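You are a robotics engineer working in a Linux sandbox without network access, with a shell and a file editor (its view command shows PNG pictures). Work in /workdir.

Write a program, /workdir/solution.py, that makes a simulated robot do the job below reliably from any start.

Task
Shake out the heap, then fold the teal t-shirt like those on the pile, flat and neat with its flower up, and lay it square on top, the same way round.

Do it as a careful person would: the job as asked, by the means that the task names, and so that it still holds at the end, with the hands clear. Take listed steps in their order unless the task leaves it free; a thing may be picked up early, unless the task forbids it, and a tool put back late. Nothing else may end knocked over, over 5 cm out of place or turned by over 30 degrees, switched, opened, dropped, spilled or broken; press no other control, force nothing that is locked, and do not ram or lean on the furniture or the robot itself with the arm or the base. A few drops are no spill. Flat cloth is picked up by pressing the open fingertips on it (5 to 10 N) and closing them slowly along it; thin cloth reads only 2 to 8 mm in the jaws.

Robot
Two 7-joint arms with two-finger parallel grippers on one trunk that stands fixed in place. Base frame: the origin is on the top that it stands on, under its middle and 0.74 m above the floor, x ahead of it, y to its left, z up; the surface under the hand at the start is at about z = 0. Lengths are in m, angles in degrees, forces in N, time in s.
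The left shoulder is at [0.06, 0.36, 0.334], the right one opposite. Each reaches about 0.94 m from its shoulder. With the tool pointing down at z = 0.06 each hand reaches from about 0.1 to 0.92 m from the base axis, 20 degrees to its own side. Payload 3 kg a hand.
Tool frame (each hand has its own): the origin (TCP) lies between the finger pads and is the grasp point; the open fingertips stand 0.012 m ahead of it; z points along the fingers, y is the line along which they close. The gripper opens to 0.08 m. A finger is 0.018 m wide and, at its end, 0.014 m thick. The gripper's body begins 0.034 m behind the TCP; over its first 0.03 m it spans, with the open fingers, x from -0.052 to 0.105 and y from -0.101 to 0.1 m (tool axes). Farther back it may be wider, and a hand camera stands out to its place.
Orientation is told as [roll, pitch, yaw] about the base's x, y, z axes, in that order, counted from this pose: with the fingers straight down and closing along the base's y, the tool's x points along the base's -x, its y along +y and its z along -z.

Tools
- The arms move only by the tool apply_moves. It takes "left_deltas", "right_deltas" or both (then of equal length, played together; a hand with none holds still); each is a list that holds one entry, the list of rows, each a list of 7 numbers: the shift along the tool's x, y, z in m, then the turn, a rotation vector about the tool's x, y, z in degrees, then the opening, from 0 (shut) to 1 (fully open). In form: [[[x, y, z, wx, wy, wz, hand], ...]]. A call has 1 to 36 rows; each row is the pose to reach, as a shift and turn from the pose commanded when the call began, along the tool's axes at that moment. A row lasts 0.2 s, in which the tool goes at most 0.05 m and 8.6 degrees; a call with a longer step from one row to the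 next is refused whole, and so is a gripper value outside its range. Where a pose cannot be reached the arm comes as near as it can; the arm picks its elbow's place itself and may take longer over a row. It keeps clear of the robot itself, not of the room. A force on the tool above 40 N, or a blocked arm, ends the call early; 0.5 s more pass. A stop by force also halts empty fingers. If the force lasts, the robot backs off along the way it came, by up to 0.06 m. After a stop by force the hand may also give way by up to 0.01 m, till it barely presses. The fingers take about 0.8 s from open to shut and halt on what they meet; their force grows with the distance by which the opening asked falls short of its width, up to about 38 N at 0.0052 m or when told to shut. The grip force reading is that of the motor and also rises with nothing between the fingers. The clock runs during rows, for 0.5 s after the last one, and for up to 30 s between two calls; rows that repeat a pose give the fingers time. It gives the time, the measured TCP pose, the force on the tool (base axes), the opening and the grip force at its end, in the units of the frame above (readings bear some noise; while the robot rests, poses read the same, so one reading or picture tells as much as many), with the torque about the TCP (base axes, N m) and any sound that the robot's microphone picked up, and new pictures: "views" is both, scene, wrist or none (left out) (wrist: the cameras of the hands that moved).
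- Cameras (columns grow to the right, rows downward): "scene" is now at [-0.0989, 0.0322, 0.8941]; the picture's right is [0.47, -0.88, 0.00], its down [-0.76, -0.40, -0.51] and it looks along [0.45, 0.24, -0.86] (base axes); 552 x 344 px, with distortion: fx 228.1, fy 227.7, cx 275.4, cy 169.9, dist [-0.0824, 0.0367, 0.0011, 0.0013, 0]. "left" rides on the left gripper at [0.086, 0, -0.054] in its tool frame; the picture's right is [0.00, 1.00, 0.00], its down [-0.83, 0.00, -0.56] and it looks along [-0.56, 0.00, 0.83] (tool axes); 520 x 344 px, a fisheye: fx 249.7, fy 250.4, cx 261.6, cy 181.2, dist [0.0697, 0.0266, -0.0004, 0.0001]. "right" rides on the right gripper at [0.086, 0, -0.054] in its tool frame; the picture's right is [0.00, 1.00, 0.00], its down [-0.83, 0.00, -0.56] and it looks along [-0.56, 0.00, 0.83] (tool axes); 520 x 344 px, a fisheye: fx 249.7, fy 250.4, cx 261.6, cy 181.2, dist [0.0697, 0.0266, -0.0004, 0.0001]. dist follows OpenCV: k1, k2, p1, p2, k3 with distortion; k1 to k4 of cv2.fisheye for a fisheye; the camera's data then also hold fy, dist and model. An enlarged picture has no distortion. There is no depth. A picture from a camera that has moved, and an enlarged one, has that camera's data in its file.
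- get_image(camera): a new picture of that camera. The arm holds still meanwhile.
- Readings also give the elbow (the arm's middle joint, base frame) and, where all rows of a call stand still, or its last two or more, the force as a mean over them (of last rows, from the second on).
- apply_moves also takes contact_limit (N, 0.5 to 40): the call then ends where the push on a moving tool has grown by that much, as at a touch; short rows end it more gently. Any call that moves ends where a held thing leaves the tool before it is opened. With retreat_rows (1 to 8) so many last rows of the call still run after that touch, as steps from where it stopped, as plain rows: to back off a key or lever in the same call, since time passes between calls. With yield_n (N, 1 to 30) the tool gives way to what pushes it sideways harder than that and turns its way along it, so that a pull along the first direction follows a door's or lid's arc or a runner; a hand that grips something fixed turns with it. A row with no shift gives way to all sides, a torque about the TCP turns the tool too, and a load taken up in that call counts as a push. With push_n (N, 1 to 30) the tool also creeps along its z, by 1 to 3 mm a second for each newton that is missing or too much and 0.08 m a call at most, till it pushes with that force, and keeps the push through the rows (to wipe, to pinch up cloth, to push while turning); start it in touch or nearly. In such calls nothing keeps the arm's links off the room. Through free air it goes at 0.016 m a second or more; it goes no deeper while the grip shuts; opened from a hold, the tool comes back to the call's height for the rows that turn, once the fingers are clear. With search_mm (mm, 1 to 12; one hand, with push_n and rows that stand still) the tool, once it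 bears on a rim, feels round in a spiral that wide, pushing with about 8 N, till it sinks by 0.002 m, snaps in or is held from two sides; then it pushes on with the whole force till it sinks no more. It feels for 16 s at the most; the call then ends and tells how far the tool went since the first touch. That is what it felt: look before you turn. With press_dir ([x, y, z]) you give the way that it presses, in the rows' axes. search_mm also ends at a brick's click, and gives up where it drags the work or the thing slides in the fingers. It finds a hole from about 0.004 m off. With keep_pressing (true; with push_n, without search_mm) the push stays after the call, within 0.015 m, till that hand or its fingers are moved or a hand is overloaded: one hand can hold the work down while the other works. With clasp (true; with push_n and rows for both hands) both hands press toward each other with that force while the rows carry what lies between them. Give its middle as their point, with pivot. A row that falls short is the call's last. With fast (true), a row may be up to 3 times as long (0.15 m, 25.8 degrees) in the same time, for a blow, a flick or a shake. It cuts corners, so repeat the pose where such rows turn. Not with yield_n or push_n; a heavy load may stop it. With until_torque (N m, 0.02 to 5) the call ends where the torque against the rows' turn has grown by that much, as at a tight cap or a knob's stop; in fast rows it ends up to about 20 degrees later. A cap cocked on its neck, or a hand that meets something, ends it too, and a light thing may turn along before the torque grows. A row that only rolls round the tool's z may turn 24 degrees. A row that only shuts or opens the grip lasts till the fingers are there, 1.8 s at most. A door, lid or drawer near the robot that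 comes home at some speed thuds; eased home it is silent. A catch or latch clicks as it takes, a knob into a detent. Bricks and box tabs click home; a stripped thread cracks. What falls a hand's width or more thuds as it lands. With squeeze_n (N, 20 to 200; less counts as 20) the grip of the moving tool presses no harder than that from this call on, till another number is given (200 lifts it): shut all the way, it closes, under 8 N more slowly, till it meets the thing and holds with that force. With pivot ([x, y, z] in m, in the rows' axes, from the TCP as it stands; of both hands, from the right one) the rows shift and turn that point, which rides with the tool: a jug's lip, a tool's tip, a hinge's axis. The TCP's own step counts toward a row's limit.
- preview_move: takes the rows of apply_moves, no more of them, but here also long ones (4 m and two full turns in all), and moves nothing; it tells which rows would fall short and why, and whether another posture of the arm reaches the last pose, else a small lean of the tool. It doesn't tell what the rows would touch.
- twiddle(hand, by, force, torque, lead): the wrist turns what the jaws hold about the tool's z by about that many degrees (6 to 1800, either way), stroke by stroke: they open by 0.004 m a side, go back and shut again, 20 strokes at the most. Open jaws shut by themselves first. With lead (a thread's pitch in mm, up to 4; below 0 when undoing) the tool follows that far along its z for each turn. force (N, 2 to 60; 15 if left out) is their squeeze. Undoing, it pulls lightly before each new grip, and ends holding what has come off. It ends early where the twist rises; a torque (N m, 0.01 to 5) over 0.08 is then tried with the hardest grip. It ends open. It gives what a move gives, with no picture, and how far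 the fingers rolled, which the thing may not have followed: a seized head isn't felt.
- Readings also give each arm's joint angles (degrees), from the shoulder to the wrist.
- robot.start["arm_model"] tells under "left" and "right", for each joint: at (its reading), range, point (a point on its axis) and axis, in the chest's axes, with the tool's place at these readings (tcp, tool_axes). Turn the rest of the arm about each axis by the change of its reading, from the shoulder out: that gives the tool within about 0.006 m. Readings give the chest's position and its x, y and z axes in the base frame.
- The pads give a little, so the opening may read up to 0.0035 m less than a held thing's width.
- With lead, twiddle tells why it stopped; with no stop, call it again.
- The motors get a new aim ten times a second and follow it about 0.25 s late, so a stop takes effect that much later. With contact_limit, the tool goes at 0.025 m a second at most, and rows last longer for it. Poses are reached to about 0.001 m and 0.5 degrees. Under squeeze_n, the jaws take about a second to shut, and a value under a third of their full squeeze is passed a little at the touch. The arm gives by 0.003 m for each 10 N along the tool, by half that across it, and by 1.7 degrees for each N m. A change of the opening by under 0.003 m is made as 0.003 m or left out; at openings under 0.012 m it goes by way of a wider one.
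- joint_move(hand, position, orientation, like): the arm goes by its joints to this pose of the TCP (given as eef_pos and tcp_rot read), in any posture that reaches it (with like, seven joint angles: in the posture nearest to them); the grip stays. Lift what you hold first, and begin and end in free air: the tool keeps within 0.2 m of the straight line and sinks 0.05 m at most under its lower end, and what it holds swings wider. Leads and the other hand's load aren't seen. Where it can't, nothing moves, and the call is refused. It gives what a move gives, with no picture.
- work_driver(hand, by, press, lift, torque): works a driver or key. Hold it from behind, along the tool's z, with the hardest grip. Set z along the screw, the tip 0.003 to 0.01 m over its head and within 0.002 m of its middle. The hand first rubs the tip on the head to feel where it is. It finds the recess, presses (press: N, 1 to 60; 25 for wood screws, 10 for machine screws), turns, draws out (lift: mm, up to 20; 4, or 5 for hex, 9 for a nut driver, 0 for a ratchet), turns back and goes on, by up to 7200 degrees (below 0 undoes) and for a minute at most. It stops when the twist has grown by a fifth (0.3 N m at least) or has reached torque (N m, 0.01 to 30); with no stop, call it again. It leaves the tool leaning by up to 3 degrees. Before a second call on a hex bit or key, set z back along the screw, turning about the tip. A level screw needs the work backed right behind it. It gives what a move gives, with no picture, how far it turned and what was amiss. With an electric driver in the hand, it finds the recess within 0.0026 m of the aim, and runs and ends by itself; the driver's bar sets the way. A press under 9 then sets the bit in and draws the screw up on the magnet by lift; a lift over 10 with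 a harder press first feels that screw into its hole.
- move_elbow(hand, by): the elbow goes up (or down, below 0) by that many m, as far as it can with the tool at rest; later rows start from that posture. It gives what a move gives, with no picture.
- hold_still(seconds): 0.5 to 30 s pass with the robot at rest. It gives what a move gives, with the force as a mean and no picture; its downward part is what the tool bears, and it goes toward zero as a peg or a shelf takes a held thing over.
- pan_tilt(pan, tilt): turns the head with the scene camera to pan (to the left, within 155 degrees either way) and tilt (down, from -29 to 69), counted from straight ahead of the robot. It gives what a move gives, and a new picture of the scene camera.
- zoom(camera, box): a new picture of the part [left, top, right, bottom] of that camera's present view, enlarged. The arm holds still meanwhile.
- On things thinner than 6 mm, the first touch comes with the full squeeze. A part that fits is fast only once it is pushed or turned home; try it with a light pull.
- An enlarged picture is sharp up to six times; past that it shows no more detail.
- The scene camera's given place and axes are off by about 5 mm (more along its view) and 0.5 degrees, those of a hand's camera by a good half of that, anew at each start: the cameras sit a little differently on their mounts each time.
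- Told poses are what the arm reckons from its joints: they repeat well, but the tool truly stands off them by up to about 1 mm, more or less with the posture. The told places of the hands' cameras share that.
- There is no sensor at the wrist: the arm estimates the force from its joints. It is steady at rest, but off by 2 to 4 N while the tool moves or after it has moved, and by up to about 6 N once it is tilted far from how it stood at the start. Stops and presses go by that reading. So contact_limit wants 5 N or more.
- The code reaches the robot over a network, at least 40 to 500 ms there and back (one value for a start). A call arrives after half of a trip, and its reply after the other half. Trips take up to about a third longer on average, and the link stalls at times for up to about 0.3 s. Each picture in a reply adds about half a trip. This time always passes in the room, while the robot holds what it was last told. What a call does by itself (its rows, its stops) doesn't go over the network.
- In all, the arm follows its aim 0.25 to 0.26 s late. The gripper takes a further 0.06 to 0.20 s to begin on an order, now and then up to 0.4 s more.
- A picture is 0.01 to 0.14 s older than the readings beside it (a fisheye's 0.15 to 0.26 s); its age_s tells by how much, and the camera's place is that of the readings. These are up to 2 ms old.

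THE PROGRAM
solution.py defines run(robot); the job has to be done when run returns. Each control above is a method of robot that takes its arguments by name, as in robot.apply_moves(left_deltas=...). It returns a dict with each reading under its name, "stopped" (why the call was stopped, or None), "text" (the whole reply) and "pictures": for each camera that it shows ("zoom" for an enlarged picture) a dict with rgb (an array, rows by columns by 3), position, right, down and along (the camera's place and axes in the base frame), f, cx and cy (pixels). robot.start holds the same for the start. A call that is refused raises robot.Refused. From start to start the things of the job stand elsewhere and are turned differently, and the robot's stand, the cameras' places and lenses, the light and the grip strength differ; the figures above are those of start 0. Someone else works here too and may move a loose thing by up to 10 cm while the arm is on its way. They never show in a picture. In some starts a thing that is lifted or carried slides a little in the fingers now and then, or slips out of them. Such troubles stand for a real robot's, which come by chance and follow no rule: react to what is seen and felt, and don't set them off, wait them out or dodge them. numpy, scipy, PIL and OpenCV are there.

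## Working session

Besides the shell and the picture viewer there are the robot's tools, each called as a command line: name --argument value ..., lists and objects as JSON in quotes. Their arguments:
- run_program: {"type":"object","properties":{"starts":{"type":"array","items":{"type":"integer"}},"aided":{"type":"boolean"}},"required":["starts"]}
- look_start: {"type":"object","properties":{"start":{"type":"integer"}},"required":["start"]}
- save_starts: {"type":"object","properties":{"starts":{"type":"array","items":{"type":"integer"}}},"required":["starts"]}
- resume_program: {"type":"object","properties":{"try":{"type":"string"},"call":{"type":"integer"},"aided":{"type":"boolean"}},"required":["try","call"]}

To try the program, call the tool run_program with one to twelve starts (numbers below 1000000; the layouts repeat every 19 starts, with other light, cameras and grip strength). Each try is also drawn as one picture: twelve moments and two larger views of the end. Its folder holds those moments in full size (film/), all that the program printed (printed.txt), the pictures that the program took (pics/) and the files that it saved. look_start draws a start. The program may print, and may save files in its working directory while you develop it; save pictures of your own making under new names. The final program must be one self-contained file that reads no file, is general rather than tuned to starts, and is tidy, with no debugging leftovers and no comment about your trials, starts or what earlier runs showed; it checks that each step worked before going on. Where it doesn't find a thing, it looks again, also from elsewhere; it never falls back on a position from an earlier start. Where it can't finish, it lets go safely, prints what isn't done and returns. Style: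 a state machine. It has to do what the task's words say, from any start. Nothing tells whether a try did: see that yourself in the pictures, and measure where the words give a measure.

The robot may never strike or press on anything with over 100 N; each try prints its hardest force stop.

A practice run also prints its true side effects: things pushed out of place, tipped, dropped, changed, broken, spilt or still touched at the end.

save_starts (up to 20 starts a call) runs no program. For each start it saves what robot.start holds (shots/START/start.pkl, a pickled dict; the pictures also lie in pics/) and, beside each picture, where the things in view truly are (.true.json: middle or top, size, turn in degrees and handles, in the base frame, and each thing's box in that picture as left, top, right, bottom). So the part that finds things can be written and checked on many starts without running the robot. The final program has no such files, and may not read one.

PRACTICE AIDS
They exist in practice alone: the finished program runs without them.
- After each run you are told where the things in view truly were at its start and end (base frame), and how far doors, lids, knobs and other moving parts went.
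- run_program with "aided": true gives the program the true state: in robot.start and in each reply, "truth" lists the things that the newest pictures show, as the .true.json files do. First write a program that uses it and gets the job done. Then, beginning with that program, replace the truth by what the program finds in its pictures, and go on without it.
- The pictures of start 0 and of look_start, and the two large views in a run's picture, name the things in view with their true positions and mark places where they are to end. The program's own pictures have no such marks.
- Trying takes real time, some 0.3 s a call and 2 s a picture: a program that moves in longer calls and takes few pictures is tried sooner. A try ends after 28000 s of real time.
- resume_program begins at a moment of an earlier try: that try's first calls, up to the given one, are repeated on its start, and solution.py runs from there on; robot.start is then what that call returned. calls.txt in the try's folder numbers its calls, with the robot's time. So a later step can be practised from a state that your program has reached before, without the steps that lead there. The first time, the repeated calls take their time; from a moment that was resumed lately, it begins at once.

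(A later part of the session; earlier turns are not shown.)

```bash
cd /workdir; cat src/p2.py
```

```text
# ---------------------------------------------------------------- the arms and the room

# Balls round an upright arm: link, then ahead of its base, toward the other arm, up, and radius.
HULL = np.array([
    (0, 0, 0, 0.05, 0.09), (0, 0, 0, 0.15, 0.07), (1, 0, 0, 0.24, 0.06), (1, 0, -0.07, 0.334, 0.062),
    (2, 0, 0.07, 0.334, 0.062), (2, 0, 0, 0.45, 0.06), (2, 0, 0, 0.52, 0.06), (3, 0, 0, 0.58, 0.058),
    (3, 0.082, 0.055, 0.65, 0.058), (4, 0.082, -0.055, 0.65, 0.058), (4, 0, 0, 0.73, 0.06),
    (5, 0, 0, 0.81, 0.058), (5, 0, 0.045, 0.86, 0.05), (5, 0, 0.08, 0.91, 0.035), (5, 0, 0.09, 0.97, 0.035),
    (5, 0, 0.075, 1.034, 0.052), (6, 0, 0, 1.034, 0.05), (6, -0.088, 0, 0.995, 0.05),
    (6, -0.088, 0, 1.05, 0.05), (7, -0.088, 0, 1.11, 0.047), (7, -0.088, 0.075, 1.175, 0.031),
    (7, -0.088, -0.075, 1.175, 0.031), (7, -0.088, 0.028, 1.173, 0.033), (7, -0.088, -0.028, 1.173, 0.033),
    (7, -0.002, 0, 1.18, 0.025), (7, 0.008, 0, 1.191, 0.009)]
    + [(7, -0.088 + x, y, 1.191, 0.009) for x in (-0.017, 0.017) for y in (-0.092, 0.092)]
    + [(7, -0.12, y, 1.178, 0.02) for y in (-0.02, 0.02)])
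LINK, RADIUS = HULL[:, 0].astype(int), HULL[:, 4]
TRUNK, WRIST = LINK <= 2, HULL[:, 3] > 0.95
MAST = np.array([(0.04, 0, 0.0, 0.045)] + [(-0.02 - 0.1 * z, 0, z, 0.035) for z in np.arange(0.05, 0.9, 0.08)])


def gap(a, radii_a, b, radii_b):
    """The least room between two sets of balls."""
    distance = np.linalg.norm(a[..., :, None, :] - b[..., None, :, :], axis=-1)
    return (distance - radii_a[:, None] - radii_b).min((-2, -1))


def crowding(room, plenty):
    """The cost of having less room than plenty; having none is out of the question."""
    return np.where(room < 0, math.inf, 600 * np.maximum(plenty - room, 0))


class Arm:
    """A kinematic model of one arm that works on many postures at once."""

    def __init__(self, start, hand):
        model = start["arm_model"][hand]
        chest, axes = np.array(start["chest position"]), np.array(start["chest axes"])
        self.zero = np.array(model["at"], float)
        self.low, self.high = np.array(model["range"], float).T
        self.points = chest + np.array(model["point"]) @ axes
        self.spins = np.array([unit(a) for a in np.array(model["axis"]) @ axes])
        self.cross = [np.cross(np.eye(3), a) for a in self.spins]
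        self.tcp, self.tool = chest + np.array(model["tcp"]) @ axes, (np.array(model["tool_axes"]) @ axes).T
        self.shoulder, self.side = self.points[0, :2], SIDE[hand]
        turns, shifts = self.links(np.zeros((1, 7)))
        upright = HULL[:, 1:4] * [1, -self.side, 1] + at(self.shoulder, 0.0)
        self.hull = np.einsum("bji,bj->bi", turns[0, LINK], upright - shifts[0, LINK])

    def links(self, q):
        angles = np.radians(q - self.zero)[..., None, None]
        turns, shifts = [np.tile(np.eye(3), (len(q), 1, 1))], [np.zeros((len(q), 3))]
        for i, k in enumerate(self.cross):
            pivot = turns[-1] @ self.points[i] + shifts[-1]
            turns.append(turns[-1] @ (np.eye(3) + np.sin(angles[:, i]) * k + (1 - np.cos(angles[:, i])) * (k @ k)))
            shifts.append(pivot - turns[-1] @ self.points[i])
        return np.stack(turns, 1), np.stack(shifts, 1)

    def tool_at(self, q):
        turns, shifts = self.links(q)
        return list(zip(turns[:, 7] @ self.tcp + shifts[:, 7], turns[:, 7] @ self.tool))

    def upright(self, place, axes):
        """The posture with the elbow on top that reaches a pose."""
        azimuth = -self.side * angle_of(place[:2] - self.shoulder)
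        return self.solve(np.array([[azimuth, -25.0, 0.0, 140.0, 0.0, 65.0, azimuth]]), place[None], axes[None], 20)[0][0]

    def balls(self, q):
        turns, shifts = self.links(q)
        return np.einsum("nbij,bj->nbi", turns[:, LINK], self.hull) + shifts[:, LINK]

    def solve(self, q, places, axes, rounds=5):
        """The postures nearest to q that reach the poses, and by how much they fall short."""
        for left in range(rounds, -1, -1):
            turns, shifts = self.links(q)
            tcp = turns[:, 7] @ self.tcp + shifts[:, 7]
            twist = Rotation.from_matrix(axes @ (turns[:, 7] @ self.tool).transpose(0, 2, 1)).as_rotvec()
            error = np.hstack([places - tcp, 0.3 * twist])
            if left == 0 or np.abs(error).max() < 0.001:
                return q, np.linalg.norm(error, axis=1)
            spins = np.einsum("nkij,kj->nki", turns[:, :7], self.spins)
            pivots = np.einsum("nkij,kj->nki", turns[:, :7], self.points) + shifts[:, :7]
            jacobian = np.concatenate([np.cross(spins, tcp[:, None] - pivots), 0.3 * spins], -1)
            for _ in range(2):
                square = jacobian.transpose(0, 2, 1) @ jacobian + 1e-4 * np.eye(6)
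                step = np.degrees(jacobian @ np.linalg.solve(square, error[..., None]))[..., 0]
                jacobian[((q <= self.low + 1) & (step < 0)) | ((q >= self.high - 1) & (step > 0))] = 0
            step *= np.minimum(1, 20 / (np.abs(step).max(1, keepdims=True) + 1e-9))
            q = np.clip(q + step, self.low + 1, self.high - 1)


@dataclass
class Room:
    """What the arms have to keep off: walls at the far and the left edge, a sill, the top, the pile.

    Until they are measured, the walls are taken to stand as near as the home poses allow.
    """

    far: float = 0.6
    left: float = 0.54
    pile: Frame = None
    pile_top: float = 0.0

    def bounds(self):
        return Frame(np.array([-0.12, self.left - 0.8]), AHEAD[:2], self.far + 0.12, 1.6)

    def to_walls(self, balls):
        x, y, z = np.moveaxis(balls, -1, 0)
        sill = np.hypot(np.maximum(self.far - 0.055 - x, 0), np.maximum(np.abs(z - 0.171) - 0.016, 0))
        return (np.minimum(np.minimum(self.far - x, self.left - y), sill) - RADIUS).min(-1)

    def to_ground(self, balls):
        room = balls[..., 2]
        if self.pile:
            room = np.minimum(room, np.hypot(self.pile.outside(balls), np.maximum(room - self.pile_top, 0)))
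        return (room - RADIUS)[..., ~TRUNK].min(-1)


class Rig:
    """The two arms: tracks their poses, vets ways for them and turns those into rows.

    A way is a list of (place, axes, opening) in the base frame, where None or a missing entry
    keeps the value before; the hands pass the points of their ways in step.
    """

    def __init__(self, robot):
        self.robot = robot
        self.now = robot.start
        self.room = Room()
        self.arms = {h: Arm(robot.start, h) for h in HANDS}
        self.pose = {h: self.measured(h) for h in HANDS}
        self.grip = {h: 1.0 if self.width(h) > 0.015 else 0.0 for h in HANDS}

    def measured(self, hand):
        rotation = Rotation.from_euler("xyz", self.now[hand + "_tcp_rot"], degrees=True).as_matrix()
        return np.array(self.now[hand + "_eef_pos"], float), rotation @ TOOL_DOWN

    def place(self, hand):
        return self.pose[hand][0].copy()

    def axes(self, hand):
        return self.pose[hand][1]

    def joints(self, hand):
        return np.array(self.now[hand + "_joint angles"], float)

    def width(self, hand):
        return self.now[hand + "_gripper_width"]

    def holds(self, hand):
        return self.grip[hand] == 0.0 and self.width(hand) > 0.0008

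    def call(self, tool, **options):
        try:
            reply = getattr(self.robot, tool)(**options)
        except self.robot.Refused as refusal:
            raise Trouble(f"{tool} was refused ({refusal})") from refusal
        if "left_eef_pos" in reply:
            self.now = reply
        return reply

    def picture(self, camera):
        return self.call("get_image", camera=camera)["pictures"][camera]

    def head_view(self, pan, tilt):
        return self.call("pan_tilt", pan=float(pan), tilt=float(tilt))["pictures"]["scene"]

    def close_view(self):
        return self.call("zoom", camera="scene", box=[76, 0, 476, 280])["pictures"]["zoom"]

    def knots(self, hand, way, count):
        knots = [(*self.pose[hand], self.grip[hand])]
        for point in list(way) + [()] * (count - len(way)):
            knots.append(tuple(o if n is None else n for o, n in zip(knots[-1], (*point, None, None, None))))
        return knots

    def rehearse(self, offers):
        """For each hand and each of its ways: the hull along it, the room that it has, and its strain."""
        count = max(len(way) for ways in offers.values() for way in ways)
        tracks, steps = {}, np.ones(count)
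        for hand in HANDS:
            knots = [self.knots(hand, way, count) for way in offers.get(hand, [[]])]
            places, axes = (np.array([[k[i] for k in way] for way in knots], float) for i in (0, 1))
            spins = Rotation.from_matrix((axes[:, :-1].swapaxes(2, 3) @ axes[:, 1:]).reshape(-1, 3, 3))
            spins = spins.as_rotvec().reshape(len(knots), count, 3)
            tracks[hand] = places, axes, spins
            steps = np.max([steps, np.linalg.norm(np.diff(places, axis=1), axis=2).max(0) / 0.06,
                            np.linalg.norm(spins, axis=2).max(0) / 0.35], 0)
        results = {}
        for hand, (places, axes, spins) in tracks.items():
            arm, q = self.arms[hand], np.tile(self.joints(hand), (len(places), 1))
            postures, misses = [q], []
            for i, n in enumerate(np.ceil(steps).astype(int)):
                for s in np.arange(1, n + 1) / n:
                    q, miss = arm.solve(q, (1 - s) * places[:, i] + s * places[:, i + 1],
                                        axes[:, i] @ Rotation.from_rotvec(s * spins[:, i]).as_matrix())
                    postures.append(q)
                    misses.append(miss)
            q = np.stack(postures, 1)
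            balls = arm.balls(q.reshape(-1, 7)).reshape(len(q), -1, len(HULL), 3)
            rooms = np.array([self.room.to_walls(balls) - 0.015,
                              gap(balls[:, :, WRIST], RADIUS[WRIST], balls[:, :, TRUNK], RADIUS[TRUNK]) - 0.02,
                              gap(balls[:, :, ~TRUNK], RADIUS[~TRUNK], MAST[:, :3], MAST[:, 3]) - 0.005,
                              3 * self.room.to_ground(balls) - 0.015])
            lacking = np.minimum(rooms[..., :1] - 0.002, 0)
            travel = np.minimum(q - arm.low, arm.high - q)[:, 1:].min((1, 2))
            whirl, wrist = np.abs(np.diff(q, axis=1)).max((1, 2)), q[:, 1:, 5].min(1)
            strain = (2 * np.maximum(12 - travel, 0) + 60 * (travel < 2) + np.maximum(whirl - 30, 0)
                      + 0.25 * np.maximum(15 - wrist, 0) ** 2 + crowding(0.05 - 15 * np.max(misses, 0), 0.02))
            results[hand] = balls, (rooms - lacking)[..., 1:].min((0, 2)), strain
        return results

    def choose(self, offers, most_strain=math.inf):
        """Of the (cost, way) offered for each hand, the cheapest ways that leave room; None if there are none."""
        results = self.rehearse({h: [way for _, way in o] for h, o in offers.items()})
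        picks, costs, hulls = [], [], []
        for hand, (balls, room, strain) in results.items():
            cost = np.zeros(1)
            if hand in offers:
                cost = np.array([c for c, _ in offers[hand]]) + strain + crowding(room, 0.02)
                cost[strain > most_strain] = math.inf
            picks.append([i for i in np.argsort(cost)[:120] if cost[i] < math.inf])
            costs.append(cost[picks[-1]])
            hulls.append(balls[picks[-1]])
        if not all(picks):
            return None
        left, right = hulls
        wanted = min(0.022, gap(left[0, 0], RADIUS, right[0, 0], RADIUS) - 0.004)
        costs, extra, seen = costs[0][:, None] + costs[1], 0.0, set()
        while (costs + extra).min() < math.inf:
            i, j = np.unravel_index(np.argmin(costs + extra), costs.shape)
            moment = 1 + np.argmin(gap(left[i, 1:], RADIUS, right[j, 1:], RADIUS))
            if moment in seen:
                return {h: offers[h][pick[k]][1] for h, pick, k in zip(HANDS, picks, (i, j)) if h in offers}
            seen.add(moment)
            rooms = np.array([gap(hull, RADIUS, right[:, moment], RADIUS) for hull in left[:, moment]])
            extra = np.maximum(extra, crowding(rooms - wanted, 0.033))
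        return None

    def safe(self, ways):
        results = self.rehearse({h: [way] for h, way in ways.items()})
        between = gap(results["left"][0][0], RADIUS, results["right"][0][0], RADIUS)
        return between.min() > min(0.012, between[0] - 0.006) and all(results[h][1][0] > -0.015 for h in ways)

    def rows(self, ways, speed, ease):
        """The poses along the ways, one for each row, with gentler ends for a greater ease."""
        count = max(len(way) for way in ways.values())
        knots = {h: self.knots(h, way, count) for h, way in ways.items()}
        spins = {h: [Rotation.from_matrix(a[1].T @ b[1]).as_rotvec() for a, b in zip(k, k[1:])] for h, k in knots.items()}
        times = np.cumsum([0.0] + [
            max(max(0.2, np.linalg.norm(np.subtract(k[i + 1][0], k[i][0])) / (0.2 * speed),
                    np.linalg.norm(spins[h][i]) / (0.2 * max(0.72, 2.9 * speed))) for h, k in knots.items())
            for i in range(count)])
        steps = math.ceil(times[-1])
        paths = {h: [] for h in ways}
        for t in np.cumsum(np.convolve(np.full(steps, times[-1] / steps), np.full(ease, 1 / ease))):
            i = min(int(np.searchsorted(times, t, "right")) - 1, count - 1)
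            s = min(1.0, (t - times[i]) / (times[i + 1] - times[i]))
            for h, k in knots.items():
                paths[h].append((np.add(k[i][0], s * np.subtract(k[i + 1][0], k[i][0])),
                                 k[i][1] @ Rotation.from_rotvec(s * spins[h][i]).as_matrix(), k[i + 1][2]))
        return paths

    def play(self, paths, **options):
        """Runs equally long lists of poses, one a row, and checks that the hands arrive with their loads."""
        loaded = [h for h, path in paths.items() if self.holds(h) and path[-1][2] == 0.0]
        pressed = "push_n" in options
        while all(paths.values()):
            rows = {}
            for hand, path in paths.items():
                p0, r0 = self.pose[hand]
                rows[hand + "_deltas"] = [[
                    [*map(float, r0.T @ (p - p0)), *map(float, Rotation.from_matrix(r0.T @ r).as_rotvec(degrees=True)),
                     float(opening)] for p, r, opening in path[:36]]]
            stopped = self.call("apply_moves", **rows, **options)["stopped"]
            off = np.array([[np.linalg.norm(self.measured(h)[0] - p) for p, _, _ in path[:36]] for h, path in paths.items()])
            last = off.shape[1] - 1 if pressed or off[:, -1].max() < 0.015 else int(np.argmin(off.sum(0)))
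            for (hand, path), miss in zip(paths.items(), off[:, last]):
                p, r, self.grip[hand] = path[last]
                self.pose[hand] = self.measured(hand) if stopped or pressed or miss > 0.008 else (p, r)
            if stopped:
                raise Trouble(f"a move was stopped ({stopped})")
            if off[:, last].max() > 0.03 and not pressed:
                raise Trouble("a hand did not get to its place")
            if not all(self.holds(h) for h in loaded):
                raise Trouble("the shirt slipped out of the fingers")
            paths = {h: path[last + 1:] for h, path in paths.items()}

    def move(self, ways, speed=0.245, ease=2, rest=0, **options):
        if not self.safe(ways):
            raise Trouble("there is no room for a move")
        if speed > 0.245:
            options["fast"] = True
        self.play({h: p + p[-1:] * rest for h, p in self.rows(ways, speed, ease).items()}, **options)

    def set_jaws(self, hands, opening):
        self.play({h: [(*self.pose[h], opening / JAW)] for h in hands})

    def clear_swing(self, hand, goal):
        """Whether an arm has room to go by its joints to a posture."""
        postures = np.linspace(self.joints(hand), goal, 16)
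        balls, other = self.arms[hand].balls(postures), self.arms[OTHER[hand]].balls(self.joints(OTHER[hand])[None])
        rooms = np.array([self.room.to_walls(balls) - 0.03, self.room.to_ground(balls) - 0.01,
                          gap(balls, RADIUS, other, RADIUS) - 0.025, [p[2] - 0.12 for p, _ in self.arms[hand].tool_at(postures)]])
        return bool((rooms > np.minimum(rooms[:, :1] - 0.002, 0)).all())

    def swing(self, hand, place, axes):
        """Brings an arm by its joints to the upright posture for a pose, if there is room; tells whether it is there."""
        goal = self.arms[hand].upright(place, axes)
        if np.abs(goal - self.joints(hand)).max() < 15 and np.linalg.norm(place - self.place(hand)) < 0.01:
            return True
        if not self.clear_swing(hand, goal):
            return False
        angles = Rotation.from_matrix(axes @ TOOL_DOWN).as_euler("xyz", degrees=True)
        reply = self.call("joint_move", hand=hand, position=place.tolist(), orientation=angles.tolist(), like=goal.tolist())
        self.pose[hand] = self.measured(hand)
        if reply["stopped"]:
            raise Trouble(f"a swing was stopped ({reply['stopped']})")
        return True

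    def raise_elbows(self, hands, beyond=12):
        """Brings wandered elbows back to the top with the tools at rest; tells whether any was moved."""
        raised = False
        for hand in hands:
            goal = self.arms[hand].upright(*self.pose[hand])
            if np.abs(goal - self.joints(hand)).max() > beyond and self.clear_swing(hand, goal):
                self.call("move_elbow", hand=hand, by=0.3)
                raised = True
        return raised
```

```bash
cd /workdir; sed -n 1,400p src/p3.py
```

```text
# ---------------------------------------------------------------- ways for the cloth

SLACK = 0.018


def laying_curve(first, last, depth):
    """Places for a held edge that set the hanging cloth's low end down at first and draw it out toward last."""
    shares = ((0.0, 1.08), (0.02, 1.0), (0.125, 0.84), (0.45, 0.51), (0.775, 0.19), (1.0, 0.0))
    stretch = max(1.0, depth / np.linalg.norm(last - first))
    return [at(first + min(1.0, stretch * along) * (last - first), 0.025 + high * (depth - 0.025)) for along, high in shares]


def flap_arc(start, end):
    """Places for a held edge that turn a flap over from start to end."""
    top = 0.35 * np.linalg.norm(end - start)
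    return [at(start + (0.5 - 0.5 * math.cos(math.pi * s)) * (end - start),
               0.014 + 0.011 * s + top * abs(math.sin(math.pi * s)) ** 0.8) for s in (0.15, 0.3, 0.5, 0.7, 0.85, 1.0)]


def towing_track(packet, goal, u, v, posts):
    """A cost, and the (place, spin) for the point u, v of a packet that draw it to the goal, clear of the posts.

    A flat thing that is drawn by one point follows like a trailer: a point behind its middle does not slide sideways.
    The track ends a little beyond the goal, for the slack of the cloth that is gathered in the grip.
    """
    lever = math.hypot(u - packet.length / 2, v)
    drawbar = lever + (packet.length ** 2 + packet.width ** 2) / (12 * lever)
    grips = [f.point(u, v) for f in (packet, goal)]
    first, last = (unit(grip - f.middle()) for grip, f in zip(grips, (packet, goal)))
    s, tracks = np.linspace(0, 1, 10)[:, None], []
    for straight, lead, trail in itertools.product((0.02, 0.06, 0.1, 0.14), (0.2, 0.35, 0.5), (0.2, 0.35, 0.5)):
        a, b = grips[0] - drawbar * first, grips[1] - (drawbar + straight) * last
        far = np.linalg.norm(b - a)
        knots = np.array([a, a + lead * far * first, b - trail * far * last, b])
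        axles = np.hstack([(1 - s) ** 3, 3 * s * (1 - s) ** 2, 3 * s * s * (1 - s), s ** 3]) @ knots
        bars = np.array([unit(d) for d in np.hstack([(1 - s) ** 2, 2 * s * (1 - s), s * s]) @ np.diff(knots, axis=0)] + [last] * 2)
        places = np.vstack([axles, b + straight / 2 * last, b + (straight + SLACK) * last]) + drawbar * bars
        spins = [wrap(angle_of(bar) - angle_of(first)) for bar in bars]
        steering = max(abs(wrap(angle_of(step) - angle_of(bar)))
                       for step, bar in zip(np.diff(places, axis=0), bars[1:] + bars[:-1]))
        room = min(packet.moved(grips[0], place, spin).outside(posts).min() for place, spin in zip(places, spins))
        tracks.append((steering - 150 * straight + 1000 * max(0.0, 0.095 - room), list(zip(places, spins))[1:]))
    return min(tracks, key=lambda track: track[0])


# ---------------------------------------------------------------- the job

BODY_LENGTH = 0.44
SLEEVE_SPAN = 0.41
PACKET_HEIGHT = 0.021
ROUNDING = 0.009
EASY = 10.0
LEANS = [np.zeros(2)] + [size * heading(way) for size in (12, 24) for way in range(0, 360, 45)]
ALL_YAWS = range(-150, 181, 30)


class Missed(Trouble):
    """A pinch came up empty; the shirt lies as it did."""


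class Job:
    """The state machine: each state does one step, checks it and returns the next state."""

    def __init__(self, robot):
        self.rig = Rig(robot)
        self.room = self.rig.room
        self.middle = self.reach = 0.0
        self.holder = self.grips = None
        self.passes = self.spreads = self.tows = 0
        self.shirt = self.patch = self.packet = self.flower = self.chest = None
        self.sides_left = []

    def run(self):
        state, troubles, misses = self.survey, 0, 0
        while state:
            try:
                state, misses = state(), 0
            except (Trouble, ValueError, IndexError, cv2.error) as trouble:
                print(f"{state.__name__}: {trouble}")
                troubles += 1
                if troubles > 12:
                    return self.give_up()
                misses += 1
                if not isinstance(trouble, Missed) or misses > 2:
                    state = self.recover
        print("The shirt lies folded on the pile.")

    # ------------------------------------------------------------ ways and looks

    def home(self, hand):
        return np.array([0.42, 0.34 + 0.3 * self.middle if hand == "left" else self.middle - 0.36, 0.36]), down()

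    @staticmethod
    def backed_off(place, axes):
        return place - 0.07 * axes[:, 2], axes

    def lean(self, hand, place):
        """How the wrist has to lean at a place: out near the shoulder, and back near the far edge."""
        out = place[:2] - self.rig.arms[hand].shoulder
        lean = unit(out) * np.interp(np.linalg.norm(out), [0.15, 0.2, 0.27, 0.34, 0.72, 0.86], [42, 33, 18, 0, 0, -22])
        return lean - np.interp(self.room.far - place[0], [0.05, 0.21], [32, 0]) * AHEAD[:2]

    def best(self, offers, purpose):
        ways = self.rig.choose(offers)
        if ways is None and self.rig.raise_elbows(offers):
            ways = self.rig.choose(offers)
        if ways is None:
            raise Trouble(f"there is no room to {purpose}")
        return ways

    def ways_home(self, hand):
        """Offers of ways to the home pose: first clear of the spot, then straight or as the joints would go."""
        arm, (place, axes), home = self.rig.arms[hand], self.rig.pose[hand], self.home(hand)
        rise = 0.05 * UP * (place[2] < 0.13)
        out = at(unit(place[:2] - arm.shoulder), 0.0)
        shares = np.array([0.25, 0.5, 0.75])
        offers = []
        for shift, righted in itertools.product((
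                0 * UP, 0.1 * UP, -0.1 * AHEAD, 0.12 * UP - 0.08 * AHEAD, 0.08 * (UP + out), 0.25 * UP, 0.12 * SIDE[hand] * ACROSS,
                0.12 * (SIDE[hand] * ACROSS - AHEAD), 0.15 * (UP + out)), (0.0, 0.7)[:1 + (-0.97 < axes[2, 2] < -0.6)]):
            clear = place + rise + shift, blend(axes, down(yaw_of(axes)), righted)
            joints = arm.solve(self.rig.joints(hand)[None], clear[0][None], clear[1][None], 20)[0][0]
            swing = arm.tool_at(np.outer(1 - shares, joints) + np.outer(shares, arm.upright(*home)))
            straight = [(clear[0] + s * (home[0] - clear[0]), blend(clear[1], home[1], s)) for s in shares]
            mixed = [(p, r) for (p, _), (_, r) in zip(straight, swing)]
            offers += [(cost + 100 * np.linalg.norm(shift), [clear, *way, (*home, 1.0)])
                       for cost, way in ((0, straight), (3, mixed), (6, swing))]
        return offers

    def park(self, hands=HANDS):
        """Brings the hands home: together along easy ways if there are such, else one by one and by their joints."""
        rig = self.rig
        away = [h for h in hands if np.linalg.norm(rig.place(h) - self.home(h)[0]) > 0.01]
        together = away and rig.choose({h: self.ways_home(h) for h in away}, EASY)
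        if together:
            rig.move(together, speed=0.4)
        for hand in sorted(away, key=lambda h: not rig.clear_swing(h, rig.arms[h].upright(*self.home(h)))):
            for points in (1, 2, 3, 5):
                if rig.swing(hand, *self.home(hand)):
                    break
                offers = [(cost, way[:points]) for cost, way in self.ways_home(hand)]
                rig.move(self.best({hand: offers}, "bring a hand home"), speed=0.4)
        if shut := [h for h in away if rig.grip[h] < 1.0]:
            rig.set_jaws(shut, JAW)

    def overhead(self, spot, height, yaws=(90, -90)):
        """A hand camera's picture of a spot from above, after which that hand goes home."""
        rig = self.rig
        for hand in sorted(HANDS, key=lambda h: abs(np.linalg.norm(spot[:2] - rig.arms[h].shoulder) - 0.45)):
            offers = []
            for yaw, tilt in itertools.product(yaws, (22, 10, 34, 46, -2)):
                axes = down(yaw, tilt)
                sight = axes @ turn(ACROSS, -22)[:, 2]
                place = spot + sight * height / sight[2] - axes @ HAND_CAMERA
                offers.append((abs(tilt - 22) + 0.02 * abs(yaw + 45 * SIDE[hand]), [(place, axes, 1.0), self.home(hand)]))
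            way = rig.choose({hand: offers})
            if way:
                rig.move({hand: way[hand][:1]}, speed=0.4, rest=1)
                pic = rig.picture(hand)
                self.park([hand])
                return pic
        raise Trouble("there is no room to look from above")

    def look_at_shirt(self, spot, height=0.52, yaws=(90, -90), z=0.006):
        """The shirt as it lies on the free top, about a spot."""
        for _ in range(2):
            found = patches(self.overhead(at(spot, 0.0), height, yaws), z, self.room.bounds(), self.room.pile)
            if found and found[0].whole:
                return found[0]
            spot, height = found[0].centre if found else spot, height + 0.06
        raise Trouble("the shirt is not to be seen")

    def look_at_folded(self, spot, within):
        """The patch of the folded shirt that lies on top near a spot; None if there is none."""
        for height in (0.34, 0.44):
            for patch in patches(self.overhead(spot, height, ALL_YAWS), spot[2], self.room.bounds()):
                if np.linalg.norm(patch.centre - spot[:2]) < within and as_folded(patch):
                    return patch
        return None

    def seen(self, spot):
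        """The newest picture's patch of the shirt if nothing has been done to it since, or else a new one."""
        patch, self.patch = self.patch or self.look_at_shirt(spot), None
        return patch

    # ------------------------------------------------------------ pinching and laying

    def pinch_offer(self, cost, spot, axes, onward, floor=0.0):
        """An offer of a way down to a pinch, on by some places or poses, and back off."""
        low = at(spot, floor + tip_height(axes)), axes
        way = [self.backed_off(*low), low] + [point if isinstance(point, tuple) else (point, axes) for point in onward]
        return cost, way + [self.backed_off(*way[-1])]

    @staticmethod
    def attitudes(yaws, tilts=(0, 10, -10, 20, -20, 30, 40)):
        """(cost, axes) for each (cost, yaw), tilted as need be."""
        return [(cost + 0.5 * abs(tilt), down(yaw, tilt)) for (cost, yaw), tilt in itertools.product(yaws, tilts)]

    @staticmethod
    def yaws_across(direction, skews=(0, 12, -12, 24, -24)):
        """(cost, yaw) for jaws that close along a direction, either way round."""
        return [(abs(skew), wrap(angle_of(direction) + flip + skew)) for flip in (90, -90) for skew in skews]

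    def scoops(self, out, roll):
        """(cost, axes) for jaws that close over an edge that faces the way out, with the outer finger lower."""
        return [(cost, turn(at(left_of(out), 0.0), roll) @ axes)
                for cost, axes in self.attitudes(self.yaws_across(out, [0]), (0, 15, -15, 30, 45))]

    def pinch(self, ways, opening, inward=None, thickness=0.008):
        """Presses the open fingertips on the cloth at each way's second point and closes them slowly along it.

        At an edge the hand follows the closing jaws inward, so that the outer finger scoops the edge up.
        """
        rig, share = self.rig, opening / JAW
        starts = {h: (p + thickness * r[:, 2] / r[2, 2], r) for h, (_, (p, r), *_) in ways.items()}
        rig.move({h: [(*way[0], share)] for h, way in ways.items()}, speed=0.4)
        rig.move({h: [start] for h, start in starts.items()}, speed=0.2)
        paths = {}
        for hand, (place, axes) in starts.items():
            shift = 0.001 * axes[:, 0]
            if inward is not None:
                shift = 0.012 * at(unit(axes[:2, 1] * (axes[:2, 1] @ inward)), 0.0)
            closing = [(place + shift * min(1, k / 4) + 0.0003 * (k % 2) * axes[:, 0], axes, max(0.0, share * (1 - k / 4)))
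                       for k in range(1, 7)]
            paths[hand] = [(place, axes, share)] * 6 + closing
        rig.play(paths, push_n=7)
        if not all(rig.holds(h) for h in ways):
            self.let_go(list(ways))
            raise Missed("a pinch came up empty")

    def let_go(self, hands, opening=0.028, sweep=(0.0, 0.0)):
        """Opens the jaws, brushes the freed edge on by the step sweep, and draws the hands back."""
        rig = self.rig
        rig.set_jaws(hands, opening)
        for share, retreat in ((1, 0.0), (1, 0.04), (0, 0.04)):
            ends = {h: rig.place(h) + share * at(sweep, 0.0) for h in hands}
            ways = {h: [(end,), self.backed_off(end - retreat * AHEAD, rig.axes(h))] for h, end in ends.items()}
            if rig.safe(ways):
                rig.move(ways, speed=0.2)
                break
        self.park(hands)

    def laying(self, apart, depth, first, last, lift=(), spin=0.0):
        """The hands' ways to hang the cloth over first and to lay it out to last.

        They go there by the places in lift and turn by spin; apart is the step from the right hand to the left.
        """
        self.rig.raise_elbows(HANDS, 25)
        for stretch in (1.0, 0.8, 0.6):
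            offers = {h: [] for h in HANDS}
            for hand, twist, extra in itertools.product(HANDS, (0, 25, -25, 50, -50, 80, -80), LEANS):
                aside, held = SIDE[hand] * apart / 2, self.rig.axes(hand)
                way = [(p, leaning(yaw_of(held) + spin + twist, self.lean(hand, p) + extra))
                       for p in laying_curve(last + stretch * (first - last) + aside, last + aside, depth)]
                place, axes = way.pop()
                way.append((at(place, max(place[2], tip_height(axes, 0.04) + 0.008)), axes))
                way[:0] = [(p[hand], blend(held, way[0][1], k / len(lift))) for k, p in enumerate(lift)]
                cost = 0.3 * abs(twist) + 0.5 * np.linalg.norm(extra) + max(0.0, -extra @ unit(aside))
                offers[hand].append((cost, way + [(at(place, tip_height(axes) + 0.003),), self.backed_off(*way[-1])]))
            if ways := self.rig.choose(offers):
                return {h: w[:len(lift) + 1] for h, w in ways.items()}, {h: w[len(lift) + 1:-2] for h, w in ways.items()}
        raise Trouble("there is no room to lay the shirt out")

    def lay(self, ways):
        rig = self.rig
        rig.move(ways, speed=0.2, ease=3)
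        self.grips = {h: rig.place(h)[:2] for h in HANDS}
        self.let_go(HANDS, 0.04)

    def shake(self, hands):
        rig = self.rig
        rises = (-0.08, -0.08, 0.0, 0.0, -0.08, -0.08, 0.0, 0.0)
        rig.play({h: [(rig.place(h) + rise * UP, rig.axes(h), 0.0) for rise in rises] for h in hands}, fast=True)

    def on_axis(self, x, span=0.0):
        """The spot x ahead in the middle of the free top, with room beside the pile for hands that are a span apart."""
        return np.array([x, min(self.middle, self.room.pile.corners()[:, 1].min() - 0.05 - span / 2)])

    @staticmethod
    def pair(centre, apart, z):
        return {h: at(centre + SIDE[h] * apart / 2, z) for h in HANDS}

    # ------------------------------------------------------------ states: finding things

    def survey(self):
        """Measures the top's edges and finds the pile."""
        rig, room = self.rig, self.room
        self.park()
        views = []
        for pan, tilt in ((45, 58), (0, 62), (25, 45), (-35, 62), (70, 62)):
            views.append(rig.head_view(pan, tilt))
            far, left = table_edges(views)
            if left and len(views) > 1:
                break
        else:
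            raise Trouble("the edges of the top are not to be seen")
        room.far, room.left = far, left
        seen = [p for pic in views for p in patches(pic, 0.04, room.bounds())]
        seen.sort(key=lambda p: (as_folded(p) is None, -p.centre[1]))
        spots = [p.centre for p in seen if as_folded(p)][:1]
        if not spots and left > 0.65:
            spots.append(np.array([0.2, 0.55]))
        for spot in spots + [p.centre for p in seen] + [np.array([0.45, y]) for y in np.arange(-0.4, left - 0.15, 0.3)]:
            if self.measure_pile(spot):
                return self.grab
        raise Trouble("the pile is not to be seen")

    def measure_pile(self, spot):
        """Finds the pile near a spot, and how many shirts high it is."""
        room = self.room
        found = self.look_at_folded(at(spot, (room.pile_top or 2 * PACKET_HEIGHT) - ROUNDING), 0.13 if room.pile else 0.25)
        if found is None:
            return False
        top = room.pile_top or PACKET_HEIGHT * round(self.flower_height(found) / PACKET_HEIGHT)
        patch = Patch(found.pic, found.outline, top - ROUNDING)
        pile = as_folded(patch)
        if top <= 0 or pile is None:
            return False
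        room.pile, room.pile_top = pile, top
        self.chest = pile.length - pile.local(patch.flower())[0]
        self.middle = min(0.0, pile.corners()[:, 1].min() - 0.215)
        return True

    def flower_height(self, first):
        """The height of a patch's flower, by a second picture from well to one side; 0 if there is none."""
        for shift in ((0.17, 0.0), (0.1, -0.14), (0.22, 0.0), (0.0, -0.17)):
            pic = self.overhead(at(first.flower() + shift, first.z), 0.36, ALL_YAWS)
            for second in patches(pic, first.z, self.room.bounds()):
                if second.flowers() and np.linalg.norm(second.flower() - first.flower()) < 0.05:
                    origins = [p.pic["position"] for p in (first, second)]
                    sights = [unit(at(p.flower(), p.z) - o) for p, o in zip((first, second), origins)]
                    point, miss = crossing(origins, sights)
                    if miss < 0.008 and sights[0] @ sights[1] < math.cos(math.radians(18)):
                        return point[2]
        return 0.0

    def find_shirt(self):
        """Where to take hold of the loose shirt, and the height of what it lies on."""
        room = self.room
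        for pan, tilt in ((0, 62), (45, 58), (-40, 62)):
            found = patches(self.rig.head_view(pan, tilt), 0.03, room.bounds(), room.pile)
            if found and found[0].area > 0.005:
                break
        for spot in [p.centre for p in found[:1]] + [room.pile.middle(), self.on_axis(0.4)]:
            found = patches(self.overhead(at(spot, 0.03), 0.42, ALL_YAWS), 0.03, room.bounds(), room.pile)
            if found and found[0].area > 0.003:
                return found[0].thickest(), 0.0
        return room.pile.middle(), room.pile_top

    # ------------------------------------------------------------ states: shaking out

    def hang_place(self, z):
        return at(self.on_axis(min(0.45, self.room.far - 0.29)), z)

    def grab(self):
        """Takes the heap by its top, or else pinches the shirt wherever it lies."""
        rig = self.rig
        self.park()
        spot, floor = self.find_shirt()
        attitudes = self.attitudes([(0.1 * abs(yaw), yaw) for yaw in ALL_YAWS])
        for hand in sorted(HANDS, key=lambda h: abs(np.linalg.norm(spot - rig.arms[h].shoulder) - 0.52)):
            offers = [(cost, [(at(spot, 0.2), axes), (at(spot, floor + 0.02 + tip_height(axes)),), (at(spot, 0.3),),
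                              self.home(hand)]) for cost, axes in attitudes]
            ways = rig.choose({hand: offers})
            if ways:
                break
        else:
            raise Trouble("the shirt lies out of reach")
        above = ways[hand][0]
        rig.move({hand: [above]}, speed=0.4, rest=1)
        found = patches(rig.picture(hand), floor + 0.04, self.room.bounds(), None if floor else self.room.pile)
        if not any(p.covers(spot[None])[0] for p in found):
            raise Missed("the shirt is no longer under the hand")
        if self.holder is None:
            rig.move({hand: [(at(spot, floor + 0.055),)]})
            rig.set_jaws([hand], 0.0)
        if not rig.holds(hand):
            self.pinch({hand: self.pinch_offer(0, spot, above[1], [], floor)[1]}, 0.05, thickness=0.015)
        self.holder = hand
        return self.hang

    def hang(self):
        """Lifts what one hand holds over the free top and shakes it."""
        rig, hand = self.rig, self.holder
        (place, axes), top = rig.pose[hand], self.hang_place(0.66)
        offers = []
        for yaw, out, lean in itertools.product(range(-90, 91, 30), (0.0, 0.06), (0, 25, 50)):
            up = at(place + out * AHEAD, max(place[2], 0.3))
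            via = at((up + top) / 2 + (0.03 + out) * AHEAD, max(place[2], 0.5))
            last = leaning(yaw, lean * unit(rig.arms[hand].shoulder - top[:2]))
            offers.append((0.1 * abs(wrap(yaw - yaw_of(axes))) + 0.2 * abs(yaw + 45 * SIDE[hand]) + 100 * out + 0.3 * lean,
                           [(up,), (via, blend(axes, last, 0.5)), (top, last)]))
        rig.move(self.best({hand: offers}, "lift the shirt"), speed=0.35, ease=4)
        self.shake([hand])
        rig.head_view(angle_of(top + 0.1 * AHEAD), 50)
        self.passes = self.spreads = 0
        return self.take_lowest
```

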